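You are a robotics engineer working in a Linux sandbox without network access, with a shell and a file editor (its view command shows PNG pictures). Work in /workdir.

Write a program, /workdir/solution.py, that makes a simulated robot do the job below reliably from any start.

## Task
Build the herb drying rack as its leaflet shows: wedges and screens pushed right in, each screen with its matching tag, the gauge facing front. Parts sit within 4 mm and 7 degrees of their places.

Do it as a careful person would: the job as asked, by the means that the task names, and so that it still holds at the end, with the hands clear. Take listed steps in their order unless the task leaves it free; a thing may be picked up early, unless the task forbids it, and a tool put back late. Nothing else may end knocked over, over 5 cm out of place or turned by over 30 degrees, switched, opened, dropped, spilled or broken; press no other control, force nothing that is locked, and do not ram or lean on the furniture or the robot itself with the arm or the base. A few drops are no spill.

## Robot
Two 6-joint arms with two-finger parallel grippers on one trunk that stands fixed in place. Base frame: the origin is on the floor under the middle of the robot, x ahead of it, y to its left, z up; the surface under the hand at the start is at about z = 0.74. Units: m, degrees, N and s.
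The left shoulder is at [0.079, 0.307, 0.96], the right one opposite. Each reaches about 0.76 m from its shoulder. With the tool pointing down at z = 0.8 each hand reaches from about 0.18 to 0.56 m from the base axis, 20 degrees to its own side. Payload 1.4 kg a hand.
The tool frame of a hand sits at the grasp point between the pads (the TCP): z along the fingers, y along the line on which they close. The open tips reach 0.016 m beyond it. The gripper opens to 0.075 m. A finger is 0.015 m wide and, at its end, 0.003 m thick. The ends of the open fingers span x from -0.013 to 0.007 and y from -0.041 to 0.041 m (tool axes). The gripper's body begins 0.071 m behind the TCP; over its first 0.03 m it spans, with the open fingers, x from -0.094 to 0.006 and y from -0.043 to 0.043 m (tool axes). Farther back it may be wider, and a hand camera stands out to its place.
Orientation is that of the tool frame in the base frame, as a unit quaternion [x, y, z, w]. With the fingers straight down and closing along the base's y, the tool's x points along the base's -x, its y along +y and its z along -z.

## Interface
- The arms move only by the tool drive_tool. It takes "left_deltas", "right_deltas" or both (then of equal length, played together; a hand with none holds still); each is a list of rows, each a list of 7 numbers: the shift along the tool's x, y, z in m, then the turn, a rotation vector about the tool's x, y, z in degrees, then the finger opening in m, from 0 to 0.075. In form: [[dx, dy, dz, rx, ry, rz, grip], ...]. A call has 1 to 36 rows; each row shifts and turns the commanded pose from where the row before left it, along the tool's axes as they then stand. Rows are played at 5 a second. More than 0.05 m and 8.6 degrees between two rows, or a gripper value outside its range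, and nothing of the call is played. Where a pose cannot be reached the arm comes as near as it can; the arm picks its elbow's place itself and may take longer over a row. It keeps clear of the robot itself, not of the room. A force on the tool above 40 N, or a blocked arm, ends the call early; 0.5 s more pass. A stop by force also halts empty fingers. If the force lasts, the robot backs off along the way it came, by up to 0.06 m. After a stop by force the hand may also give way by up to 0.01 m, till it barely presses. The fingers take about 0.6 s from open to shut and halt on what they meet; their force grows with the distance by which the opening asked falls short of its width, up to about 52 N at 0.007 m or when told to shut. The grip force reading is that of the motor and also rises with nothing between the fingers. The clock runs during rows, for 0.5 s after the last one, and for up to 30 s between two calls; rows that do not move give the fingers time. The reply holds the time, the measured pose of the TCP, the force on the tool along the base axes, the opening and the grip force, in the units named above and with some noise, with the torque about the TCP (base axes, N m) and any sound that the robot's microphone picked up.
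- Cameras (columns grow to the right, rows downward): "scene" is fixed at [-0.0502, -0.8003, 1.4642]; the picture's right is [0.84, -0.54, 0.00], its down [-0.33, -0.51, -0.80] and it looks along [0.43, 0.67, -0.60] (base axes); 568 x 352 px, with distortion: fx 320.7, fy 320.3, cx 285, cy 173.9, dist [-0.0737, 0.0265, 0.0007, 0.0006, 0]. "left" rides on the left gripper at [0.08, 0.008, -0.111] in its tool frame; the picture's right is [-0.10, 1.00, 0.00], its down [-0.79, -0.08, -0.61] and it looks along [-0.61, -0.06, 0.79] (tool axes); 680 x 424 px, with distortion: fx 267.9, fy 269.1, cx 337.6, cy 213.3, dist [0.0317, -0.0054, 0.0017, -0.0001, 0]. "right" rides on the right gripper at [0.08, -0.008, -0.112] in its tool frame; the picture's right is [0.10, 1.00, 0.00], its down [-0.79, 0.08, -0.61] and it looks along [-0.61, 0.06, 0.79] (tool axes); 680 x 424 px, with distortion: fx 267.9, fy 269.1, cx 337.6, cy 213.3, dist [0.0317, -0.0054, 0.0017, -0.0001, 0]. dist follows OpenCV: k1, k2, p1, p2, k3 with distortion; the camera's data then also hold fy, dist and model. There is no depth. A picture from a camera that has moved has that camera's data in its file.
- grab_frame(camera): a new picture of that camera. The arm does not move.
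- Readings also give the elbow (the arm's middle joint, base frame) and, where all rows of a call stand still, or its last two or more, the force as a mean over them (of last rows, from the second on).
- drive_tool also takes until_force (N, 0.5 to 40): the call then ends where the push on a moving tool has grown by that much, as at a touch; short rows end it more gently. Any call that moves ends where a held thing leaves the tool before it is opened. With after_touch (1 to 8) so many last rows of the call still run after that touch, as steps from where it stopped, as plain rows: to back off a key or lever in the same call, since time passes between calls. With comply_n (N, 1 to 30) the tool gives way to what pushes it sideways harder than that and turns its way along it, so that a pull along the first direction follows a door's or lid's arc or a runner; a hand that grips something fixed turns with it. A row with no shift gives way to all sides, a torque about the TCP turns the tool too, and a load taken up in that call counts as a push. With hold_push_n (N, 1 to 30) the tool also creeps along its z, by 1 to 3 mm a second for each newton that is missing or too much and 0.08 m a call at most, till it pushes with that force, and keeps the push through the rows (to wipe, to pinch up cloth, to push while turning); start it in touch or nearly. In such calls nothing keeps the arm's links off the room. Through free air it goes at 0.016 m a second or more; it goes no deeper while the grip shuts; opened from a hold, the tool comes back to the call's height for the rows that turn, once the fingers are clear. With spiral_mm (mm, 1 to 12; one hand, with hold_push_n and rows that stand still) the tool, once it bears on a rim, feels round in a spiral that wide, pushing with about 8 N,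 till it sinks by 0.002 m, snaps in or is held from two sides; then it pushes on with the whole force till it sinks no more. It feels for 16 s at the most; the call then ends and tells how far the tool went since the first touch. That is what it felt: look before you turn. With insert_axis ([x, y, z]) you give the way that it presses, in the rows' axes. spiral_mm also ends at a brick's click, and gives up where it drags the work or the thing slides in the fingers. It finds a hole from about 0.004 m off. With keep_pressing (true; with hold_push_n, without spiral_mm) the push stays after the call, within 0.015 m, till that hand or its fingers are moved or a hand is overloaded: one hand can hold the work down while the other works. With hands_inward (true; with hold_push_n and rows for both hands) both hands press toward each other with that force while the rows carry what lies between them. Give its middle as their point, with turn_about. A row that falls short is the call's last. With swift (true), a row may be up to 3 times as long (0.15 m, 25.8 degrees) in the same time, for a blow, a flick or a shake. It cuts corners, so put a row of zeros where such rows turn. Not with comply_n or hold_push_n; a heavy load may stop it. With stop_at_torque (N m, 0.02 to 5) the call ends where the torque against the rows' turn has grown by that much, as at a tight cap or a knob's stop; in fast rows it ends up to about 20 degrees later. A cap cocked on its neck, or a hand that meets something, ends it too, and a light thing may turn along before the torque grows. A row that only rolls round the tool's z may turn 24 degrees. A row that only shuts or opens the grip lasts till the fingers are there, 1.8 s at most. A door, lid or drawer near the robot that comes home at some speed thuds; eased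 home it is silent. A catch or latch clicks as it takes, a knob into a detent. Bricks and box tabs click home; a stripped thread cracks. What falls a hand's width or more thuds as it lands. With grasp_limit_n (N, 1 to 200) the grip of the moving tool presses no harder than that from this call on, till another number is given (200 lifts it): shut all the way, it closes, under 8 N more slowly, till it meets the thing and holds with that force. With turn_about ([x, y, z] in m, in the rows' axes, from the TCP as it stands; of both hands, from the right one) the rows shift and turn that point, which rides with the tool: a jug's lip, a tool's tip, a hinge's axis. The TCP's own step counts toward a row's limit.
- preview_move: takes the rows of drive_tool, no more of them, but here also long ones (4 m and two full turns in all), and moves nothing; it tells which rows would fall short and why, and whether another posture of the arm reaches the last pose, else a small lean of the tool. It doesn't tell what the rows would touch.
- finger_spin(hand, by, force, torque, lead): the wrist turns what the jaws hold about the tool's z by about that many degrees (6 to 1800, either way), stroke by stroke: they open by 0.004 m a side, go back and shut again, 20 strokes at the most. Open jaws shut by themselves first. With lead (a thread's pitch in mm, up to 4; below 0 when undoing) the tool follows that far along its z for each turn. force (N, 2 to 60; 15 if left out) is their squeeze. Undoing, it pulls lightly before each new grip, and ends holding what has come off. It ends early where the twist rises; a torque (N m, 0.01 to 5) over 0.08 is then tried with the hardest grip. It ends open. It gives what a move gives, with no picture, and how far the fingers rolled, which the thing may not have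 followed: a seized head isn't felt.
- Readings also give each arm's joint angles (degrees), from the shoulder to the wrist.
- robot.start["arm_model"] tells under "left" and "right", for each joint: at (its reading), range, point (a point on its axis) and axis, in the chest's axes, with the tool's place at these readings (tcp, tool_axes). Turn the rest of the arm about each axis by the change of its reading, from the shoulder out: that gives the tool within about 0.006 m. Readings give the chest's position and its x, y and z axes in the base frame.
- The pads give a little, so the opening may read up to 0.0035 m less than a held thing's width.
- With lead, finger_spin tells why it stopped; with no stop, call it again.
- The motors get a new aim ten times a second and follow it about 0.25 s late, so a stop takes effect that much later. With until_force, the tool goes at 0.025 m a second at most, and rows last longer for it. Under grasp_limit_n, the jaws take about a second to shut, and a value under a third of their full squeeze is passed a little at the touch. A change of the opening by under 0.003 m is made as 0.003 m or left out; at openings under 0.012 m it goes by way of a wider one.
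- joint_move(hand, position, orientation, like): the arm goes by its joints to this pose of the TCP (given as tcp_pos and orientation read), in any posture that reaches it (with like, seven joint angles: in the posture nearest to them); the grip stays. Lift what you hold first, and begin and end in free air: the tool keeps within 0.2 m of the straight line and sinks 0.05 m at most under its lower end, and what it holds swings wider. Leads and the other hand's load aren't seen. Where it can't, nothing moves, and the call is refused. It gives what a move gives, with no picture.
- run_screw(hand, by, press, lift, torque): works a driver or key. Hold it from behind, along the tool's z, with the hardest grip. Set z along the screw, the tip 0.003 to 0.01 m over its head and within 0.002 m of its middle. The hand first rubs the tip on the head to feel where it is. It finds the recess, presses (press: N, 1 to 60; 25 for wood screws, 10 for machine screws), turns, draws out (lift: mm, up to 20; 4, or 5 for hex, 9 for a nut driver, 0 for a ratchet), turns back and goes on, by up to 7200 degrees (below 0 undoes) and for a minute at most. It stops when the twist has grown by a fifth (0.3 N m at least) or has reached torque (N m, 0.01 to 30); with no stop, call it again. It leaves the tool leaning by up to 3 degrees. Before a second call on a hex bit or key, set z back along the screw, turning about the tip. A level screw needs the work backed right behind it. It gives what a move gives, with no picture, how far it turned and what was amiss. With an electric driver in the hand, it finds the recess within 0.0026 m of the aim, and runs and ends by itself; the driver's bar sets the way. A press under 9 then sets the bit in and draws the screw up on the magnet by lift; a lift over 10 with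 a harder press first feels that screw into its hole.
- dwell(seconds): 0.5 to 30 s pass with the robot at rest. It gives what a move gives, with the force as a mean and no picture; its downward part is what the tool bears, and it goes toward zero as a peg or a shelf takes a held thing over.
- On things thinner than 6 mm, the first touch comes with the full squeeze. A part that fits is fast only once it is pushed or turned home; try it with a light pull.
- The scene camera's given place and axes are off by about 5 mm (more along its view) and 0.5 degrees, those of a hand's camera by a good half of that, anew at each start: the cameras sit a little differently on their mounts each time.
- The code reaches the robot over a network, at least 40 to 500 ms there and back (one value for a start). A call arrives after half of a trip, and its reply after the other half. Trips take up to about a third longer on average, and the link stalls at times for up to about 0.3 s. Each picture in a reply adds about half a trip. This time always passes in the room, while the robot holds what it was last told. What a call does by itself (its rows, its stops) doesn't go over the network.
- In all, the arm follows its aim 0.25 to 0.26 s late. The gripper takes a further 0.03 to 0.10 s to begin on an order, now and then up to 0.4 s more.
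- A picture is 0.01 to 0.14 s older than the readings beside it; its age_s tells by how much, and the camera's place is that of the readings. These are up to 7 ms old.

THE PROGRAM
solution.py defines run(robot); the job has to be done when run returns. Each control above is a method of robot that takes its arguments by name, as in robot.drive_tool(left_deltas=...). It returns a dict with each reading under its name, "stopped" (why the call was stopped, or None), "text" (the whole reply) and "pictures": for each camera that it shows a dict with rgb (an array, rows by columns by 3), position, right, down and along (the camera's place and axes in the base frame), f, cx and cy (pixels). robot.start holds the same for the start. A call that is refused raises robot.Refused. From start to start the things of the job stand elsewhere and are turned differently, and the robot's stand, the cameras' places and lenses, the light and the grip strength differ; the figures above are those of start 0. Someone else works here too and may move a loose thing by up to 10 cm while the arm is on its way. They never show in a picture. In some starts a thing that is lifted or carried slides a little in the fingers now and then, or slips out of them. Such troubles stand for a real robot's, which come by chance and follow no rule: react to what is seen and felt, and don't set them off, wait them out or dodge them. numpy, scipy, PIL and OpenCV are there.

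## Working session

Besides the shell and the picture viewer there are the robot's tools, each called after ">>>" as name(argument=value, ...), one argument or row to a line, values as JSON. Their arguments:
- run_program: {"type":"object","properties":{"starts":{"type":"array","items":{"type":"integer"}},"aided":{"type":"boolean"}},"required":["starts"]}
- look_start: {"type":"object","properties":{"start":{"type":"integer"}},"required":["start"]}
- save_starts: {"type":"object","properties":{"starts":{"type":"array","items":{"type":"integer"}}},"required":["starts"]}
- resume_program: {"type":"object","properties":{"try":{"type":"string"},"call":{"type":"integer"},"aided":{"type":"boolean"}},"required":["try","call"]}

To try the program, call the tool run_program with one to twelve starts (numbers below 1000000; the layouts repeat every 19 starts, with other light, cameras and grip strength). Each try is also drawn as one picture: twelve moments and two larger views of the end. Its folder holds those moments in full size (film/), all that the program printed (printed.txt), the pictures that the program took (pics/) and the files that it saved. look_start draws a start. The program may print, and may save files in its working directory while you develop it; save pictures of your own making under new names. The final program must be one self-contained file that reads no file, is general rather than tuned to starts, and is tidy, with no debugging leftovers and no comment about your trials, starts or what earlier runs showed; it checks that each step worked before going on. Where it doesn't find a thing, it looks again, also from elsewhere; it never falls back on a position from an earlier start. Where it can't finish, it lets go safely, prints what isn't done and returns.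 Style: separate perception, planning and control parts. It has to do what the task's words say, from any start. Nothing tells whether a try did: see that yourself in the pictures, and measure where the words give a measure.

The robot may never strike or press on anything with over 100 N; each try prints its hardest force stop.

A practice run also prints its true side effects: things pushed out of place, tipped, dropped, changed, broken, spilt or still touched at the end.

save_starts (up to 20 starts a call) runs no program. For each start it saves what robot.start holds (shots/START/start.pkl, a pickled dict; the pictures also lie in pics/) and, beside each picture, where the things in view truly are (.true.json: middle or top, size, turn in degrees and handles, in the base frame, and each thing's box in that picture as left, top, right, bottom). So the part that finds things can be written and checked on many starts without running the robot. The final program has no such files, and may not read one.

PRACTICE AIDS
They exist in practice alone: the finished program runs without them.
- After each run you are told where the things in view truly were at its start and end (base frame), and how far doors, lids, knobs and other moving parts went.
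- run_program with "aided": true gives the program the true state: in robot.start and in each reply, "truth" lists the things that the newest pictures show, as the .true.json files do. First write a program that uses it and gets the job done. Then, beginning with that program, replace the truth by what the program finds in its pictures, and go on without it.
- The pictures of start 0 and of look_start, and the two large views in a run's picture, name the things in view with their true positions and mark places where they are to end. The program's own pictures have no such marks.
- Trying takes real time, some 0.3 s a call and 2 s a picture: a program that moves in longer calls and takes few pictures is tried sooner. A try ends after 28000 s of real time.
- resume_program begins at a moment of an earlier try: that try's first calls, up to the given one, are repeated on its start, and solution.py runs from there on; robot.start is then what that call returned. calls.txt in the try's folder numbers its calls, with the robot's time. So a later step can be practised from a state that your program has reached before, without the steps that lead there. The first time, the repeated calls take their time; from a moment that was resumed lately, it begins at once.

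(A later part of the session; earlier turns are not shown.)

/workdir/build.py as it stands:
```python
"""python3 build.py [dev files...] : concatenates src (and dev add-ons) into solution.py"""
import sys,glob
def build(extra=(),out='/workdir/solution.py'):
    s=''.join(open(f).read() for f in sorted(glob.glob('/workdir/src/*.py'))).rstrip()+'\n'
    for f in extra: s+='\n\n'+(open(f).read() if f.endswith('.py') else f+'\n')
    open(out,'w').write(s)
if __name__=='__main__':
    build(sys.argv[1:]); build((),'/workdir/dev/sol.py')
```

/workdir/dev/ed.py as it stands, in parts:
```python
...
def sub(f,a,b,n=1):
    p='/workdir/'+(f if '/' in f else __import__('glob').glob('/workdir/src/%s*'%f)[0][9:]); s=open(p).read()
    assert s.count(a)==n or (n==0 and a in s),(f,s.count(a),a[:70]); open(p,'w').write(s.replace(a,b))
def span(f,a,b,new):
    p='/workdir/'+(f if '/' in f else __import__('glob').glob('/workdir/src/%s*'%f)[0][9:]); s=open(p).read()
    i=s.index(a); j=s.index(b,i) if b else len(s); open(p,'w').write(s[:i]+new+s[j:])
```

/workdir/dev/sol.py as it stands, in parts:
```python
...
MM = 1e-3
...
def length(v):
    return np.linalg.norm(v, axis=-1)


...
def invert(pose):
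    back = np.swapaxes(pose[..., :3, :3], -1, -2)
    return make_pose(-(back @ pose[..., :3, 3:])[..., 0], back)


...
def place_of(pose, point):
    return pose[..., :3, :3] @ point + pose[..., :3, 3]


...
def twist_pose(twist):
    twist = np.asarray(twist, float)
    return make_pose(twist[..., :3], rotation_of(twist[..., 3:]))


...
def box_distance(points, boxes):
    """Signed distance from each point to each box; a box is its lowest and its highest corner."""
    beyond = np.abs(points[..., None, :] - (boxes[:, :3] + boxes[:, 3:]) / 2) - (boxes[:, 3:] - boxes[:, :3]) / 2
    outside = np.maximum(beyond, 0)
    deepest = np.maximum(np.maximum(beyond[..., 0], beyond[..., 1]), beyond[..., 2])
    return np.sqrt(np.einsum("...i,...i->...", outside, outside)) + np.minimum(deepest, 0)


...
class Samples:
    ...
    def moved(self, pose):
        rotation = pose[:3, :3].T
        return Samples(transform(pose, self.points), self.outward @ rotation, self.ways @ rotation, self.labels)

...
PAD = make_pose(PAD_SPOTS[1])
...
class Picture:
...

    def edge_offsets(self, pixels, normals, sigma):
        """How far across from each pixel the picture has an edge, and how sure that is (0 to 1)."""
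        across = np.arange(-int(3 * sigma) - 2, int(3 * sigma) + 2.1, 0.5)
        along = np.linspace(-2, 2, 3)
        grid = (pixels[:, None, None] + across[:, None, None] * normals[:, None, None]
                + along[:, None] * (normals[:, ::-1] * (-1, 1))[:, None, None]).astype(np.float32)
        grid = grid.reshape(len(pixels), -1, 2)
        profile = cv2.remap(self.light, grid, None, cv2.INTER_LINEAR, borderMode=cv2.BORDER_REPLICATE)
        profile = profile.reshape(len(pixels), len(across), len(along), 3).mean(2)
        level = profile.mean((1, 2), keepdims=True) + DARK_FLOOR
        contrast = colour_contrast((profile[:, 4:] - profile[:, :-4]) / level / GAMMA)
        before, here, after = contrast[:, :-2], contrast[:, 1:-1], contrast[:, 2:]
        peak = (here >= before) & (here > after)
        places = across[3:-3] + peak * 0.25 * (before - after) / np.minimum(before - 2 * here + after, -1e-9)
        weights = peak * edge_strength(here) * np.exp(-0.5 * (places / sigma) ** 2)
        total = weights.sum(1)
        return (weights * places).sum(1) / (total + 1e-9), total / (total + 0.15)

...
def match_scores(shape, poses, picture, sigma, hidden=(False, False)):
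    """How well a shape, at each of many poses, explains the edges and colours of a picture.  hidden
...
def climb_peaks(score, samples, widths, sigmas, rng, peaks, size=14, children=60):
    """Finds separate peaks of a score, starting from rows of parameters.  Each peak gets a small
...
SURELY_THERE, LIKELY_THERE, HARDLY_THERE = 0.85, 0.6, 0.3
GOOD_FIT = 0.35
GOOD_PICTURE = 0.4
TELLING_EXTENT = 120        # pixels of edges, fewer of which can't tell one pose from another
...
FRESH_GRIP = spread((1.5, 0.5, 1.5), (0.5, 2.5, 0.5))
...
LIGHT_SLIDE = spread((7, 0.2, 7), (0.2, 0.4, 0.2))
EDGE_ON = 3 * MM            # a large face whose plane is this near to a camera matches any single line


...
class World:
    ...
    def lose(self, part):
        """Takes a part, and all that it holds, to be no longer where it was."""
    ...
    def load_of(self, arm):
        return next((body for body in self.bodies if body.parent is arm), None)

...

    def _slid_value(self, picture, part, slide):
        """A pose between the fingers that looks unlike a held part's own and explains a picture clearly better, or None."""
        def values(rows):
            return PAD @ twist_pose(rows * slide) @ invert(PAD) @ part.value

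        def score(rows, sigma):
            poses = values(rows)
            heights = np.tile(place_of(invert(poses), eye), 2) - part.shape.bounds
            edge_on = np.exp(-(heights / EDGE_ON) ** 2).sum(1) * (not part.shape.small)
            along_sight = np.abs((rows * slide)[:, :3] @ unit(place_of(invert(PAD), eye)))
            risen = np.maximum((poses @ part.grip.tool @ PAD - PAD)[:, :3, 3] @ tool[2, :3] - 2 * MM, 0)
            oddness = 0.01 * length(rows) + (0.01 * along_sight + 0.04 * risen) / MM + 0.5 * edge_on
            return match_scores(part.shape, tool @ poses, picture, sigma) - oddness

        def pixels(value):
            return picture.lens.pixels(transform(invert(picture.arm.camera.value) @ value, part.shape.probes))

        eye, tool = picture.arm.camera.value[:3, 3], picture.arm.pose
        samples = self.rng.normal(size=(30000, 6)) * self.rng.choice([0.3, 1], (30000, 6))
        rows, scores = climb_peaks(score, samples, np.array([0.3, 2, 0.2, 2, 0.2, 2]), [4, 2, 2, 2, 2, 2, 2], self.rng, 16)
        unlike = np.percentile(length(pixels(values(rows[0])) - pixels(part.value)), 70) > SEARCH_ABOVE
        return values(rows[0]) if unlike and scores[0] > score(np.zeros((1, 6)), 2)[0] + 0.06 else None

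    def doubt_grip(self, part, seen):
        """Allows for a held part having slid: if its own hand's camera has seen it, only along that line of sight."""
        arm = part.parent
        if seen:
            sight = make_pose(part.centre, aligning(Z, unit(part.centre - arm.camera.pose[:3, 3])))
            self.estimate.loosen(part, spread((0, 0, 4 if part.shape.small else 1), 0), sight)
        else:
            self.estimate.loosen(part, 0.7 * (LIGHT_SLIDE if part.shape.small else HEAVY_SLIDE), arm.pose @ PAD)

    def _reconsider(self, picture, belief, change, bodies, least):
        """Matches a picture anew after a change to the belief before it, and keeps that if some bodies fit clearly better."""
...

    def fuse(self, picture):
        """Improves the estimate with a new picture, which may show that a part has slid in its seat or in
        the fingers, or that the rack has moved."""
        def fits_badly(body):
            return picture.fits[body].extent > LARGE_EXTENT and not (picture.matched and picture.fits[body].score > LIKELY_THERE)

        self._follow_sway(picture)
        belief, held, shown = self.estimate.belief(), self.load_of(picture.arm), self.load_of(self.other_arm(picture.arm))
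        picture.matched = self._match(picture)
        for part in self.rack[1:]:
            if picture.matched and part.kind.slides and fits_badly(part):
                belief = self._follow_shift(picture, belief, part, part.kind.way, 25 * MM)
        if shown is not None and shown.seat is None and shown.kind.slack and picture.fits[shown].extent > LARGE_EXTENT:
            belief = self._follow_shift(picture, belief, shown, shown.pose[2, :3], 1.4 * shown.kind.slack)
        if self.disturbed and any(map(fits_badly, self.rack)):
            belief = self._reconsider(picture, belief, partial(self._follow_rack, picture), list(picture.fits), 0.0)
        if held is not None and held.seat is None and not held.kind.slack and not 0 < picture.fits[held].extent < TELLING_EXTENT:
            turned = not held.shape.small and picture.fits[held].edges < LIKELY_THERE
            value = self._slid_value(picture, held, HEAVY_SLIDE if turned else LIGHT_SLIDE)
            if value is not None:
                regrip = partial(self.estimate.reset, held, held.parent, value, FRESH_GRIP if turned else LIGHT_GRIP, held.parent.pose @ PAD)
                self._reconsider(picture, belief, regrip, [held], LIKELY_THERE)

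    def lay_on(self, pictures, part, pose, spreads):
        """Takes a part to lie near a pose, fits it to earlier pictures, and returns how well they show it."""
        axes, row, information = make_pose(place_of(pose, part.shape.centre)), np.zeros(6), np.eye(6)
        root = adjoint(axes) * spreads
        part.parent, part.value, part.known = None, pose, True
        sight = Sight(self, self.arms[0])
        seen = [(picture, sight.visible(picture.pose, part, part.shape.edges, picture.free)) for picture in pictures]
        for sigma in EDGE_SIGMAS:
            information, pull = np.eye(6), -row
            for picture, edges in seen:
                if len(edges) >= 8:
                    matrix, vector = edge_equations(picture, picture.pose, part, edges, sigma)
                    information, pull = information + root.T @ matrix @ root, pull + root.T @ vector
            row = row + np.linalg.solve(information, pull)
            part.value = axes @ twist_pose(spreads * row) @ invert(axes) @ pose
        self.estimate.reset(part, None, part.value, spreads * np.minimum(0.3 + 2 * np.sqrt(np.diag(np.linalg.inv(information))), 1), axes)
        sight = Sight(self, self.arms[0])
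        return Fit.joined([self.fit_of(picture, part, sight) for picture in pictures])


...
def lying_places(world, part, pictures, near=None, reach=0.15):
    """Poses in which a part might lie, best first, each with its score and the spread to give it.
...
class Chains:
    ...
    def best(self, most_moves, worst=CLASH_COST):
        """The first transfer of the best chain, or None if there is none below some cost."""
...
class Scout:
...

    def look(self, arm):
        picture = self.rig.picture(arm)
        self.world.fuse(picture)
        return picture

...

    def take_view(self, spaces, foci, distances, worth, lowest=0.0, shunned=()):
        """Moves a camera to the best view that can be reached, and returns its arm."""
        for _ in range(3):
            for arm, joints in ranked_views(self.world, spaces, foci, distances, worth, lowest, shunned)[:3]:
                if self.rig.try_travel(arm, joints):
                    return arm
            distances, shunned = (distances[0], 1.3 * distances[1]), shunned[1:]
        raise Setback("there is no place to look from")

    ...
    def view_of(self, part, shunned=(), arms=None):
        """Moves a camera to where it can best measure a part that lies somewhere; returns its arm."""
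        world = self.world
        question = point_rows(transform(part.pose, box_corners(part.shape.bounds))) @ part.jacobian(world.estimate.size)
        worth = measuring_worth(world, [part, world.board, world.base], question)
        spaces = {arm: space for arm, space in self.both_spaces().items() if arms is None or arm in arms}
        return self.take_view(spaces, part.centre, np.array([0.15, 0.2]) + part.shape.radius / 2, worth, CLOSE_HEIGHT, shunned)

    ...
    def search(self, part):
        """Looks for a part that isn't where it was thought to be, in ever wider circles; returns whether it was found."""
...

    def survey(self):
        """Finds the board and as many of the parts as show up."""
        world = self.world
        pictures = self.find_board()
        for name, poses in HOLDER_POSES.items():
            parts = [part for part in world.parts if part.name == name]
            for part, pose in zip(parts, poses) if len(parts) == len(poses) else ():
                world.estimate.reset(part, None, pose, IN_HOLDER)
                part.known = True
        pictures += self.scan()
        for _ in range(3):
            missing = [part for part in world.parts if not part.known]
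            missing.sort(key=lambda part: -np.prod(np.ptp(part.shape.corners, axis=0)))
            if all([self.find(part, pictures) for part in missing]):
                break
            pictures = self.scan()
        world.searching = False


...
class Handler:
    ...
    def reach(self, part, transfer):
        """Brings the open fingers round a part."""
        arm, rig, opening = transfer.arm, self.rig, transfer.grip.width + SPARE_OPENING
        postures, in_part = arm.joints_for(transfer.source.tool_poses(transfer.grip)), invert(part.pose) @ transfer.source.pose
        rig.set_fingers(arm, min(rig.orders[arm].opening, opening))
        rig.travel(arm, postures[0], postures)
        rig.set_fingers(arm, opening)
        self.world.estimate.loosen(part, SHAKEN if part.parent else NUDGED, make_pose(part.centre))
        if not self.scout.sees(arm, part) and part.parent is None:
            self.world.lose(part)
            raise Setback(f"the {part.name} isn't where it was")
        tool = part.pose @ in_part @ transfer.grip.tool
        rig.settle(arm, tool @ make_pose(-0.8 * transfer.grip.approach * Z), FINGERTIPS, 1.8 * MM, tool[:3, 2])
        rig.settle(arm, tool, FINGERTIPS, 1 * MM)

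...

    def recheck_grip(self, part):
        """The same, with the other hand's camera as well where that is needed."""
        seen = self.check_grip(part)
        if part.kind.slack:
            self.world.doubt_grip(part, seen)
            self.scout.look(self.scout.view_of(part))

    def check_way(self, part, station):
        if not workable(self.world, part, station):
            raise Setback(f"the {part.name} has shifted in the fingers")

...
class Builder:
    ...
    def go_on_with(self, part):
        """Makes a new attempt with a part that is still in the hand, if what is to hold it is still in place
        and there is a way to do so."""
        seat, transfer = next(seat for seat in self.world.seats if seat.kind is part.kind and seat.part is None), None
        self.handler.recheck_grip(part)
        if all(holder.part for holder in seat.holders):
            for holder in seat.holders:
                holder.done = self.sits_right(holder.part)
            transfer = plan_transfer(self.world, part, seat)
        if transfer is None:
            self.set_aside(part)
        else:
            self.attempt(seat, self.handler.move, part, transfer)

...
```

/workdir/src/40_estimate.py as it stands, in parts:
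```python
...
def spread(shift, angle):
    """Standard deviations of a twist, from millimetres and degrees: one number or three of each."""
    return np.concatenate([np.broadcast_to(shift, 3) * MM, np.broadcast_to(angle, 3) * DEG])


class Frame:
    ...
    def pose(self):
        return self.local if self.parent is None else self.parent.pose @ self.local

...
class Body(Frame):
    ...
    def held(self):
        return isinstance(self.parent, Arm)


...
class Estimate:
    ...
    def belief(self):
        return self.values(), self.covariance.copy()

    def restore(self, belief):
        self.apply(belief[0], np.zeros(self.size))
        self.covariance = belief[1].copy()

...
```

View /workdir/v/a.png

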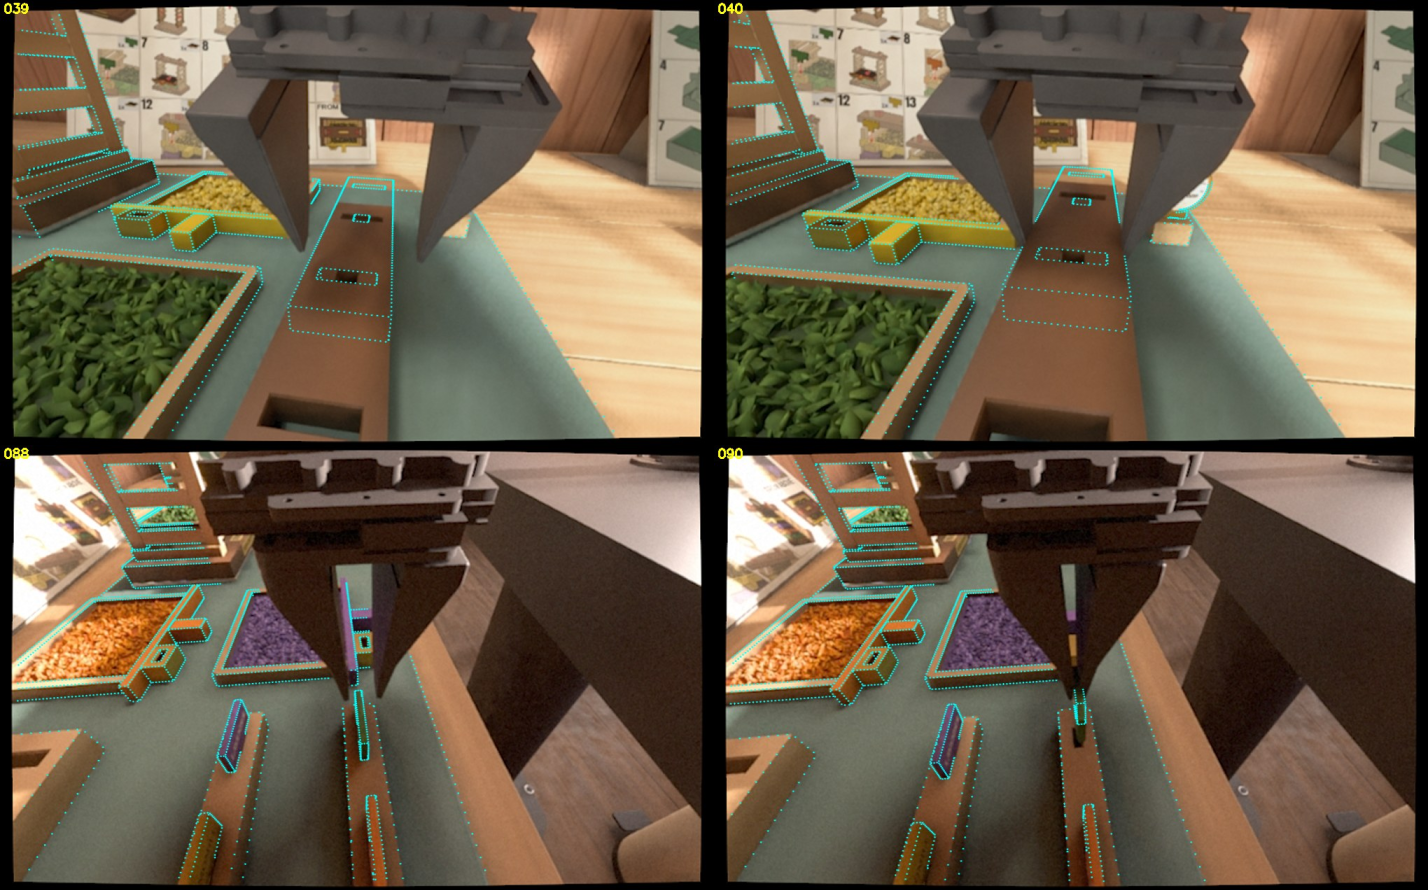

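```bash
cd /workdir; cat > dev/t55.py <<'E'
"""big in-hand moves with the error before and after"""
import sys,glob,re,numpy as np
for d in sorted(glob.glob('/workdir/runs/%s_start*'%sys.argv[1])):
    if d.endswith('045_start100'): continue
    L=open(d+'/log.txt',errors='replace').read().split('\n'); pics=[i for i,l in enumerate(L) if ' pic ' in l]+[len(L)]; err=0; arm=None
    for i,j in zip(pics,pics[1:]):
        blk='\n'.join(L[i:j]); e=re.search(r'ERR .*?\[(.*?)\] tilt (\S+)',blk); m=re.search(r'in hand moved \[(.*?)\]',blk); new=np.linalg.norm(np.array(e[1].split(),float)) if e else 0
        if m:
            v=np.array(m[1].split(),float)
            if np.linalg.norm(v[:3])>4.5 or abs(v[4])>6: print(d.split('/')[-1].replace('start',''),' '.join(L[i].split()[1:5:2]),name,'own' if L[i].split()[4][0]==arm[0] else 'OTHER',arm,'%.0fmm %.0fdeg err %.0f>%.0f'%(np.linalg.norm(v[:3]),v[4],err,new))
        err=new
        for p in re.finditer(r'plan (?:push |squeeze )?(.*?) ([lr]\d+) c',blk): name,arm=p[1],p[2]
E
python3 dev/t55.py '0[34][25678]'
cat > dev/t56.py <<'E'
"""fits at reach"""
import sys,glob,re,numpy as np,collections
R=collections.defaultdict(list)
for d in sorted(glob.glob('/workdir/runs/%s_start*'%sys.argv[1])):
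    T=open(d+'/log.txt',errors='replace').read()
    for m in re.finditer(r' take ([a-z ]+)\n(?:.*\n){0,6}?.* pic .*? OK (.*)\n(.*)\n',T):
        w=m[1].split(); key=w[0][:3]+w[-1][0]; e=re.search(r'ERR .*?\[(.*?)\]',m[3]); bad=e and np.linalg.norm(np.array(e[1].split(),float))>8
        f=re.findall(key+r' (\S+)/(\S+)/(\d+)',m[2])
        if f: a,b,c=map(float,f[-1]); R[w[-1],bool(bad)].append((min(a+max(.4*b,.25*b),2*a),a))
for k,v in sorted(R.items()):
    v.sort(reverse=k[1]); print(k,len(v),' '.join('%.2f/%.2f'%x for x in v[:9]),'<.85: %d'%sum(x[0]<.85 for x in v))
E
python3 dev/t56.py '0[34][2578]'
```

```text
035_2 c575 126 lavender tag own l4 10mm -1deg err 0>10
035_2 c808 185 chamomile screen own l14 5mm -16deg err 0>9
035_6 c53 24 side frame own l8 5mm -0deg err 0>0
037_1 c227 50 wedge own r13 7mm 4deg err 3>5
037_1 c683 147 gauge OTHER r44 5mm -0deg err 0>6
037_1 c694 149 gauge OTHER r44 6mm 0deg err 5>0
037_10 c116 35 top bar own r48 13mm 18deg err 6>13
037_10 c138 43 top bar own r48 13mm -17deg err 0>0
037_10 c727 156 chamomile screen own l14 0mm 7deg err 4>0
037_12 c472 80 nettle tag own r4 2mm -6deg err 0>2
037_15 c58 24 side frame own l8 5mm 1deg err 0>4
037_15 c123 35 top bar own r48 6mm 12deg err 0>3
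037_15 c128 36 top bar own r48 7mm -12deg err 3>0
037_2 c165 40 top bar own l48 6mm -4deg err 0>7
037_2 c340 70 wedge own l13 2mm 8deg err 0>1
037_2 c881 200 chamomile tag own l4 1mm -7deg err 3>4
037_6 c59 23 side frame own l8 6mm -0deg err 0>0
037_6 c372 77 nettle tag own l4 5mm 2deg err 0>5
037_6 c378 79 nettle tag own l4 5mm -1deg err 0>0
037_6 c693 150 gauge OTHER r44 5mm 0deg err 0>5
037_6 c695 151 gauge OTHER r44 6mm 1deg err 5>0
038_11 c162 43 top bar own r48 12mm -0deg err 9>13
038_13 c90 30 side frame own l8 9mm 2deg err 3>10
038_13 c92 31 side frame own l8 6mm 1deg err 10>16
038_13 c98 34 side frame OTHER l8 15mm -2deg err 15>3
038_5 c66 27 side frame OTHER l8 19mm 2deg err 21>0
038_7 c749 161 gauge OTHER l14 9mm -2deg err 11>11
038_7 c784 165 gauge OTHER l14 10mm -1deg err 6>7
038_7 c792 166 gauge own l14 25mm 1deg err 7>32
038_7 c812 170 gauge OTHER l14 21mm 0deg err 33>5
038_7 c814 171 gauge own l14 21mm 0deg err 5>34
038_7 c820 174 gauge OTHER l14 23mm -2deg err 34>14
038_7 c863 181 gauge OTHER l14 5mm 1deg err 17>16
038_7 c914 188 gauge OTHER r44 12mm 1deg err 0>0
038_8 c104 32 side frame own l8 21mm -1deg err 22>0
038_8 c147 40 top bar OTHER r48 6mm -0deg err 5>0
038_8 c605 149 calendula screen OTHER l14 6mm 3deg err 3>5
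038_8 c620 154 calendula screen own l14 5mm -2deg err 0>3
038_8 c713 173 calendula screen own r14 1mm 6deg err 0>0
038_9 c99 32 side frame own l8 6mm 2deg err 3>4
038_9 c105 35 side frame OTHER l8 6mm -2deg err 6>4
038_9 c574 116 calendula tag OTHER l36 5mm -0deg err 0>6
038_9 c586 120 calendula tag OTHER l36 5mm 0deg err 5>0
042_16 c53 23 side frame own l8 6mm -1deg err 0>0
042_16 c340 70 nettle tag own l4 9mm 1deg err 0>10
042_18 c121 35 side frame OTHER l8 5mm -5deg err 8>3
042_34 c65 24 side frame own l8 6mm 7deg err 25>32
042_7 c679 141 gauge OTHER l14 8mm -0deg err 7>0
045_105 c404 95 nettle screen own r14 1mm 8deg err 0>0
045_105 c612 143 lavender tag OTHER l4 5mm 2deg err 5>0
045_105 c712 164 chamomile tag own l4 11mm -0deg err 0>10
045_105 c715 166 chamomile tag OTHER l4 9mm 0deg err 10>4
045_96 c157 44 wedge own r13 5mm -1deg err 0>4
045_97 c454 90 nettle tag own l4 9mm -0deg err 0>9
('bar', False) 46 0.87/0.67 0.97/1.02 1.01/0.73 1.11/0.87 1.18/1.02 1.22/0.90 1.26/1.06 1.29/0.97 1.29/0.97 <.85: 0
('bar', True) 3 0.72/0.40 0.61/0.49 -0.10/-0.03 <.85: 3
('frame', False) 85 -0.36/-0.18 0.72/0.52 0.76/0.68 0.79/0.67 0.80/0.68 0.85/0.69 0.85/0.73 0.86/0.62 0.86/0.70 <.85: 5
('gauge', False) 40 0.70/0.73 0.71/0.74 0.73/0.73 0.78/0.83 0.86/0.70 0.90/0.92 0.98/0.86 1.00/1.00 1.03/1.05 <.85: 4
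('screen', False) 190 0.03/0.03 0.72/0.40 0.74/0.54 0.75/0.51 0.75/0.67 0.77/0.49 0.77/0.69 0.78/0.70 0.79/0.67 <.85: 12
('screen', True) 3 0.04/0.02 -0.30/-0.15 -0.56/-0.28 <.85: 3
('tag', False) 177 -0.18/-0.09 0.02/0.02 0.29/0.42 0.57/0.41 0.60/0.67 0.61/0.66 0.66/0.71 0.67/0.67 0.68/0.64 <.85: 53
('tag', True) 1 0.33/0.53 <.85: 1
('wedge', False) 110 -0.30/-0.05 0.85/0.77 0.86/0.78 0.87/0.63 0.87/0.83 0.87/0.87 0.91/0.71 0.91/0.71 0.91/0.79 <.85: 1
('wedge', True) 4 0.39/0.42 0.01/0.08 -0.28/-0.05 -0.43/-0.21 <.85: 4
```

```bash
cd /workdir; cat src/46_find.py; grep -a -B1 -A6 "topb 0.40" runs/0[34]*/log.txt | grep -a -v 045_start100 | cut -c1-150 | head -12
```

```text
# ==================================================================================================
# Perception: finding parts that lie about
# ==================================================================================================

TABLE_LEVEL = -BOARD_THICKNESS * MM
WORK_AREA = np.array([[-260, -600], [260, 520]]) * MM
LYING_FLAT = spread((2, 2, 0.15), (0.2, 0.2, 3))
LYING_ASKEW = spread(2, 4)
IN_HOLDER = spread((0.8, 0.8, 0.4), (0.3, 0.3, 1))
PICTURES_PER_POSE = 4


class Ground:
    """The heights of all that a loose part could lie on, as far as it begins below a ceiling.  Outlines
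    are drawn a little too narrow, or else generously."""
    CELL = 2 * MM

    def __init__(self, world, part, ceiling=0.0, generous=False):
        self.origin = WORK_AREA[0] - 0.15
        self.heights = np.full(((WORK_AREA[1] + 0.15 - self.origin) / self.CELL).astype(int), TABLE_LEVEL, np.float32)
        solids = [transform(body.pose, box_corners(box)) for body in world.bodies for box in body.shape.boxes
                  if body.known and body is not part and not body.held]
        for corners in sorted(solids, key=lambda corners: corners[:, 2].max()):
            if corners[:, 2].min() < max(ceiling, 30 * MM):
                outline = np.rint((corners[:, :2] - self.origin) / self.CELL).astype(np.int32)[:, ::-1]
                cv2.fillConvexPoly(self.heights, cv2.convexHull(outline), float(corners[:, 2].max()))
        self.heights = cv2.dilate(self.heights, np.ones((7, 7))) if generous else cv2.erode(self.heights, np.ones((3, 3)))

    def under(self, points):
        cells = np.clip(np.rint((points[..., :2] - self.origin) / self.CELL).astype(int), 0, np.array(self.heights.shape) - 1)
        return self.heights[cells[..., 0], cells[..., 1]]

    def dropped(self, points, poses):
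        """The poses, raised or lowered till one of some points on them touches."""
        points = applied(poses[:, :3], np.pad(points, ((0, 0), (0, 1)), constant_values=1))
        return shifted(poses, (self.under(points) - points[..., 2]).max(-1)[..., None] * Z)


def area_grid(spacing):
    return np.stack(np.meshgrid(*(np.arange(low, high, spacing) for low, high in WORK_AREA.T)), -1).reshape(-1, 2)


def near_board(world, places):
    return (np.abs(places) < world.board.shape.bounds[0, 3:5] + 40 * MM).all(1)


def colour_map(shape, pictures, places, ground):
    """How much some pictures show a shape's paints over places on the ground."""
    levels = [place_of(pose, shape.mass_centre)[2] for pose, _ in shape.rests]
    results, paints = [], np.unique(shape.sketch[1][0].labels)
    for level in (min(levels), min(max(levels), 30 * MM)):
        points = np.column_stack([places, ground.under(places) + level])
        totals, counts = np.zeros(len(places)), np.ones(len(places))
        for picture in pictures:
            local = transform(invert(picture.pose), points)
            totals += np.max([picture.paint_evidence(paint, local, 2, shape.small) for paint in paints], 0)
            counts += picture.shows(points)
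        results.append(totals / counts)
    return np.max(results, 0)


def view_scores(shape, poses, pictures, sigma):
    """How well a shape at many poses explains the pictures that show each pose best."""
    centres = place_of(poses, shape.centre)
    weights = np.array([p.shows(centres) * np.minimum(0.25 / length(centres - p.pose[:3, 3]), 1) ** 2 for p in pictures])
    weights[weights < np.sort(weights, 0)[-min(len(pictures), PICTURES_PER_POSE)]] = 0
    scores = np.zeros(len(poses))
    for picture, weight in zip(pictures, weights):
        if weight.any():
            scores[weight > 0] += weight[weight > 0] * match_scores(shape, poses[weight > 0], picture, sigma)
    return scores / (weights.sum(0) + 0.35)


def lying_places(world, part, pictures, near=None, reach=0.15):
    """Poses in which a part might lie, best first, each with its score and the spread to give it.
    The search covers the whole work area, or the reach around and below a point.  A part that has gone
    missing may have fallen, and so lie in more ways than one that was laid out."""
    shape, rng, fallen = part.shape, world.rng, part.lost_at is not None
    ground = Ground(world, part, 0.0 if near is None else near[2])
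    twins = np.array([other.centre for other in world.parts if other.kind is part.kind and other.known]).reshape(-1, 3)
    ways = [(pose, steady) for pose, steady in shape.rests if pose[2, 2] > 0.99 or fallen or not part.kind.level]
    rests, supports = np.array([pose for pose, _ in ways]), shape.probes[:90]
    likelihoods = np.array([steady + 20 * DEG * shape.small + 40 * DEG * (pose[2, 2] > 0.99) for pose, steady in ways])
    large, places = not shape.small, area_grid(5 * MM)
    if near is not None:
        places = places[np.argsort(length(places - near[:2]))[:int(np.pi * (reach / (5 * MM)) ** 2)]]
    odds = np.exp((4 if large else 6) * colour_map(shape, pictures, places, ground))
    odds *= np.where(ground.under(places) > 1 * MM, 0.7 if fallen else 0.1, 1) * np.where(near_board(world, places), 1, 0.2)
    count = min(16000, 3000 + 7000 * fallen + 12 * len(places)) if large else min(30000, 16000 + 6 * len(places))
    samples = np.column_stack([places[rng.choice(len(places), count, p=odds / odds.sum())] + rng.normal(0, 3 * MM, (count, 2)),
                               rng.normal(0, DEG, (count, 2)) * rng.choice([0, 0, 4, 10 * fallen] if large else [0, 0, 18], (count, 1)),
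                               rng.uniform(-np.pi, np.pi, count),
                               rng.choice(len(rests), count, p=likelihoods / likelihoods.sum())])

    def poses_of(rows, lean=1):
        upright = turn(Z, rows[:, 4]) @ rests[np.rint(rows[:, 5]).astype(int)]
        leaning = turn(X, lean * rows[:, 2]) @ turn(Y, lean * rows[:, 3]) @ upright
        return ground.dropped(supports, shifted(leaning, np.pad(rows[:, :2], ((0, 0), (0, 1)))))

    def score(rows, sigma):
        poses = poses_of(rows)
        raised = place_of(poses, shape.mass_centre)[:, 2] - rests[np.rint(rows[:, 5]).astype(int), 2] @ [*shape.mass_centre, 1]
        taken = (length((place_of(poses, shape.centre)[:, None] - twins) * (1, 1, 0.5)) < 22 * MM).any(1)
        return (view_scores(shape, poses, pictures, sigma) - taken - (0.04 if fallen else 0.12) * (raised > 6 * MM)
                - 0.08 * length(rows[:, 2:4]))

    widths = np.array([15 * MM, 15 * MM, 2 * DEG, 2 * DEG, 12 * DEG, 1e-6] if large else
                      [7 * MM, 7 * MM, 6 * DEG, 6 * DEG, 25 * DEG, 1e-6])
    sigmas = [8, 8, 8, 4, 4, 4, 2, 2, 2, 2] if large else [4, 4, 2, 2, 2, 2, 1, 1, 1, 1]
    rows, scores = climb_peaks(score, samples, widths, sigmas, rng, 10 + count // 600)
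    result = []
    for pose, flat, value in zip(poses_of(rows), poses_of(rows, 0), scores):
        under = ground.under(transform(flat, shape.mass_centre + 8 * MM * sphere_directions(12)))
        shift, lean = gap_between(pose, flat)
        level = np.ptp(under) < 1 * MM and shift < 6 * MM and lean < (1.5 if fallen and large else 8) * DEG
        result.append((flat, value, LYING_FLAT) if level else (pose, value, LYING_ASKEW))
    for pose in HOLDER_POSES.get(part.name, ()):
        if near is None or length(pose[:2, 3] - near[:2]) < reach:
            result.append((pose, view_scores(shape, pose[None], pictures, 2)[0] + 0.1, IN_HOLDER))
    return sorted(result, key=lambda place: -place[1])


def distinct_places(places, count, distance, angle=np.pi):
    """The first few places of a list that differ from each other by a distance or an angle."""
    result = []
    for place in places:
        gaps = [gap_between(place[0], other[0]) for other in result]
        if len(result) < count and all(shift > distance or turned > angle for shift, turned in gaps):
            result.append(place)
    return result


def best_place(world, part, close, others, near):
    """Lays a part where it best explains some close pictures of the ground near a point; returns that fit."""
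    part.known = False
    places = distinct_places(lying_places(world, part, close + others, near, 35 * MM), 4, 4 * MM, 12 * DEG)
    scores = [world.lay_on(close, part, pose, spreads).score + 0.3 * score for pose, score, spreads in places]
    pose, _, spreads = places[np.argmax(scores)]
    return world.lay_on(close, part, pose, spreads)


runs/038_start11/log.txt-   64 c151  take top bar
runs/038_start11/log.txt:   67 c154   pic 42 right OK 0.18 worb -0.23/0.7/552 topb 0.40/0.8/1073 wedw -0.26/0.0/260 nets -0.71/0.2/543 gaug -0.37/0.0/
runs/038_start11/log.txt-   67 c154       ERR top b [ 5.2 -7.5  0. ] tilt 0/0
runs/038_start11/log.txt-   67 c155     settle err [ 0.7 -0.2  3.1] trim [0. 0. 0. 0. 0. 0.] f [-5.2, 1.1, 0.1] 
runs/038_start11/log.txt-   67 c158     settle err [-0.3 -0.   0.3] trim [-0.   0.3 -0.2  0.1  0.2  0.3] f [-8.1, 1.1, 0.5] 
runs/038_start11/log.txt-   67 c159     width 47.6 force 59
runs/038_start11/log.txt-   67 c161     settle err [-0.7  0.1 -0.6] trim [ 0.1 -0.3 -0.1 -0.   0.2  0.3] f [-7.4, 1.6, -1.6] 
runs/038_start11/log.txt-   70 c162   pic 43 right OK 0.39 worb -0.11/0.9/540 topb 1.35/0.9/947 wedw -0.04/-0.3/392 nets -0.62/-0.0/465 gaug -0.28/-0.
--
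--
--
--
```

```bash
cd /workdir/dev; cat > e134.py <<'E'
from ed import *
span('44','    def _slid_value','    def doubt_grip','''    def _seek_in_hand(self, picture, belief, part):
        """Looks for a part in all the ways that it can lie between the fingers, and reconsiders a belief with the best."""
        def values(rows):
            return PAD @ twist_pose(rows * slide) @ invert(PAD) @ part.value

        def score(rows, sigma):
            poses = values(rows)
            off_pads = box_distance(place_of(invert(poses), PAD[:3, 3]), part.shape.boxes).min(1) > 15 * MM
            return match_scores(part.shape, arm.pose @ poses, picture, sigma) - 0.02 * length(rows) - off_pads

        arm, size = part.parent, part.shape.radius / MM
        slide = spread((size / 2.5, 1, size / 2.5), (0.5, 25, 0.5))
        samples = self.rng.normal(size=(40000, 6)) * self.rng.choice([0.1, 0.3, 1], (40000, 6))
        sigmas = [4, 4, 2, 2, 2, 2, 2] if part.shape.small else [8, 8, 4, 4, 4, 2, 2, 2, 2]
        rows, _ = climb_peaks(score, samples, np.array([0.25, 1.5, 0.25, 1.5, 0.25, 1.5]), sigmas, self.rng, 20)
        regrip = partial(self.estimate.reset, part, arm, values(rows[0]), FRESH_GRIP, arm.pose @ PAD)
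        self._reconsider(picture, belief, regrip, [part], max(picture.fits[part].score + CLEARLY_BETTER, LIKELY_THERE))

''')
sub('44','GOOD_FIT = 0.35\n','GOOD_FIT, CLEARLY_BETTER = 0.35, 0.25\n')
sub('44',"EDGE_ON = 3 * MM            # a large face whose plane is this near to a camera matches any single line\n",'')
span('44','    def fuse','        def fits_badly','''    def fuse(self, picture, grip_unknown=False):
        """Improves the estimate with a new picture, which may show that a part has slid in its seat or in
        the other hand, or that the rack has moved."""
''')
sub('44','belief, held, shown = self.estimate.belief(), self.load_of(picture.arm), self','belief, shown = self.estimate.belief(), self')
span('44','        if held is not None and held.seat is None','    def lay_on','''        if grip_unknown:
            self._seek_in_hand(picture, belief, shown)

''')
sub('46','def best_place(','''def shows_elsewhere(world, part, picture):
    """Whether a picture shows a lying part clearly better somewhere near than where it is thought to be."""
    belief, (pose, _, spreads) = world.estimate.belief(), lying_places(world, part, [picture], part.centre, 0.11)[0]
    fit = world.lay_on([picture], part, pose, spreads)
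    world.estimate.restore(belief)
    return fit.score > picture.fits[part].score + CLEARLY_BETTER


def best_place(''')
span('70','    def look(','    def take_view','''    def look(self, arm, grip_unknown=False):
        picture = self.rig.picture(arm)
        self.world.fuse(picture, grip_unknown)
        return picture

    def sees(self, arm, part, least_extent=0, least_score=LIKELY_THERE):
        picture = self.look(arm)
        return picture.score_of(part) > least_score and picture.fits[part].extent > least_extent

    def still_lies(self, arm, part):
        """Whether a part is where it was; a long one that has been shifted along itself still fits fairly well."""
        picture = self.look(arm)
        if LIKELY_THERE < picture.score_of(part) < SURELY_THERE and not part.shape.small:
            return not shows_elsewhere(self.world, part, picture)
        return picture.score_of(part) > LIKELY_THERE

''')
sub('42','    def edge_offsets(','''    def score_of(self, body):
        return self.matched * self.fits[body].score

    def edge_offsets(''')
sub('44','not (picture.matched and picture.fits[body].score > LIKELY_THERE)','picture.score_of(body) <= LIKELY_THERE')
sub('70','    def survey(self):','''    def find_in_hand(self, part):
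        """Has the other hand's camera look, with an open mind, how a part sits in the fingers."""
        eyes = []
        while len(eyes) < 3:
            self.world.doubt_grip(part, not eyes)
            picture = self.look(self.view_of(part, eyes), grip_unknown=True)
            eyes.append(picture.pose[:3, 3])
            if picture.score_of(part) > SURELY_THERE:
                break

    def survey(self):''')
span('74','    def recheck_grip','    def check_way','')
sub('78','        self.handler.recheck_grip(part)\n','        self.scout.find_in_hand(part)\n')
sub('74','''        if not self.scout.sees(arm, part) and part.parent is None:
            self.world.lose(part)''','''        if part.parent is not None:
            self.scout.look(arm)
        elif not self.scout.still_lies(arm, part):
            self.world.lose(part)''')
E
PYTHONPATH=. python3 e134.py; cd ..; python3 build.py; python3 dev/lint.py; grep -n "_fuse\b\|def _fuse\|World.fuse" dev/hooks.py dev/traces.py; grep -n "def belief" -A10 src/40_estimate.py; cat src/54_views.py; ls runs/045_start97/ck*
```

```text
unused ['run']
attrs {'drive_tool', 'dwell', 'CELL', 'Refused', 'equations', 'start', 'joint_move', 'stop', 'grab_frame', 'vertices'}
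lines 3309 longest 142
dev/hooks.py:44:_fuse=World.fuse
dev/hooks.py:45:def _fuse2(self,pic,bodies=None):
dev/hooks.py:47:    hv={b:b.value for b in self.bodies if isinstance(b.parent,Arm)}; _fuse(self,pic); r=pic.matched; _D.n+=1
dev/hooks.py:57:World.fuse=_fuse2
165:    def belief(self):
166-        return self.values(), self.covariance.copy()
167-
168-    def restore(self, belief):
169-        self.apply(belief[0], np.zeros(self.size))
170-        self.covariance = belief[1].copy()
171-
172-    def apply(self, values, correction):
173-        for frame, value in zip(self.frames, values):
174-            frame.value = frame.stepped(value, correction[frame.slot])
175-
# ==================================================================================================
# Planning: where to take pictures from
# ==================================================================================================

VIEW_ROOM = 4 * DEG
VIEW_CLEARANCE = 18 * MM
VIEWS_COMPARED = 24
AMPLE_EXTENT = 250          # pixels of edges by which a thing is known for sure


def point_rows(points):
    """How points shift with a twist about the origin: three rows for each point."""
    return np.vstack([np.hstack([np.eye(3), np.cross(np.eye(3), point).T]) for point in points])


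def view_postures(world, arm, space, foci, distances, lowest, shunned):
    """Random free postures whose camera has one of the foci in view, from none of the shunned directions."""
    rng, count = world.rng, 1500
    focus = foci[rng.integers(len(foci), size=count)]
    outward = focus - arm.parent.pose[:3, 3]
    tools = aimed_tool(np.zeros(3), np.arctan2(outward[:, 1], outward[:, 0]) + rng.normal(0, 50 * DEG, count),
                       rng.uniform(-25, 95, count) * DEG, rng.normal(0, 40 * DEG, count))
    rays = unit(world.lenses[arm].rays(rng.uniform((190, 60), (490, 200), (count, 2))))
    in_tool = transform(arm.camera.value, rays * rng.uniform(*distances, (count, 1)))
    tools[:, :3, 3] = focus - (tools[:, :3, :3] @ in_tool[..., None])[..., 0]
    joints, eyes = arm.joints_for(tools), place_of(tools, arm.camera.value[:3, 3])
    good = (joint_room(joints) > VIEW_ROOM) & (np.minimum(tools[:, 2, 3], eyes[:, 2]) > lowest)
    for eye in shunned:
        good &= (unit(eyes - focus) * unit(eye - focus)).sum(1) < np.cos(25 * DEG)
    joints = joints[good][:12 * VIEWS_COMPARED]
    return joints[space.clearance(joints, arm.opening) > VIEW_CLEARANCE][:VIEWS_COMPARED] if len(joints) else joints


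def ranked_views(world, spaces, foci, distances, worth, lowest=0.0, shunned=()):
    """Pairs of an arm and its joints, the most worthwhile first; `spaces` has the room of each arm
    that may move, and worth(arm, sight) rates an arm as it stands."""
    views = []
    for arm, space in spaces.items():
        sight, present = Sight(world, arm), arm.joints
        for joints in view_postures(world, arm, space, np.reshape(foci, (-1, 3)), distances, lowest, shunned):
            arm.joints = joints
            views.append((worth(arm, sight) * np.exp(-0.25 * length((joints - present) * JOINT_LEVERS)), arm, joints))
            arm.joints = present
    return [(arm, joints) for value, arm, joints in sorted(views, key=lambda view: -view[0]) if value > 0]


def measuring_worth(world, bodies, question):
    """Rates a view by how much it would sharpen some quantities, given as rows over the unknowns."""
    estimate = world.estimate
    before = np.trace(question @ estimate.covariance @ question.T)

    def worth(arm, sight):
        camera, information = arm.camera.pose, np.zeros((estimate.size, estimate.size))
        for body in bodies:
            few = body.shape.sketch[0][0]
            edges = sight.visible(camera, body, few).moved(body.pose)
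            if len(edges) >= 8:
                _, _, rows, across, along = edge_geometry(sight.lens, camera, edges)
                share = len(body.shape.edges) / len(few)
                weights = edge_weights(0.3 * share, edges.labels, across, along * body.shape.spacing)
                weights *= min(share * along.sum() * body.shape.spacing / AMPLE_EXTENT, 1) ** 3
                jacobian = estimate.relative_jacobian(body, arm.camera)
                information += jacobian.T @ (edge_information(sight.lens, camera, edges, rows, weights) @ rows) @ jacobian
        return np.log(before / np.trace(question @ estimate.narrowed(information) @ question.T))

    return worth


def sharpness(sight, camera, points):
    """From 0 to 1, how well a camera shows small things at points on the ground."""
    offsets = camera[:3, 3] - points
    return sight.sees(camera, points) * np.minimum(0.3 / length(offsets), 1) ** 2 * np.clip(1.5 * unit(offsets)[:, 2], 0, 1)


def covering_worth(points, needs):
    """Rates a view by how much it shows of ground that needs looking at."""
    return lambda arm, sight: needs @ sharpness(sight, arm.camera.pose, points)


runs/045_start97/ck_00_c44.pkl
runs/045_start97/ck_01_c87.pkl
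runs/045_start97/ck_02_c124.pkl
runs/045_start97/ck_03_c188.pkl
runs/045_start97/ck_04_c256.pkl
runs/045_start97/ck_05_c354.pkl
runs/045_start97/ck_06_c441.pkl
runs/045_start97/ck_round_c624.pkl
```

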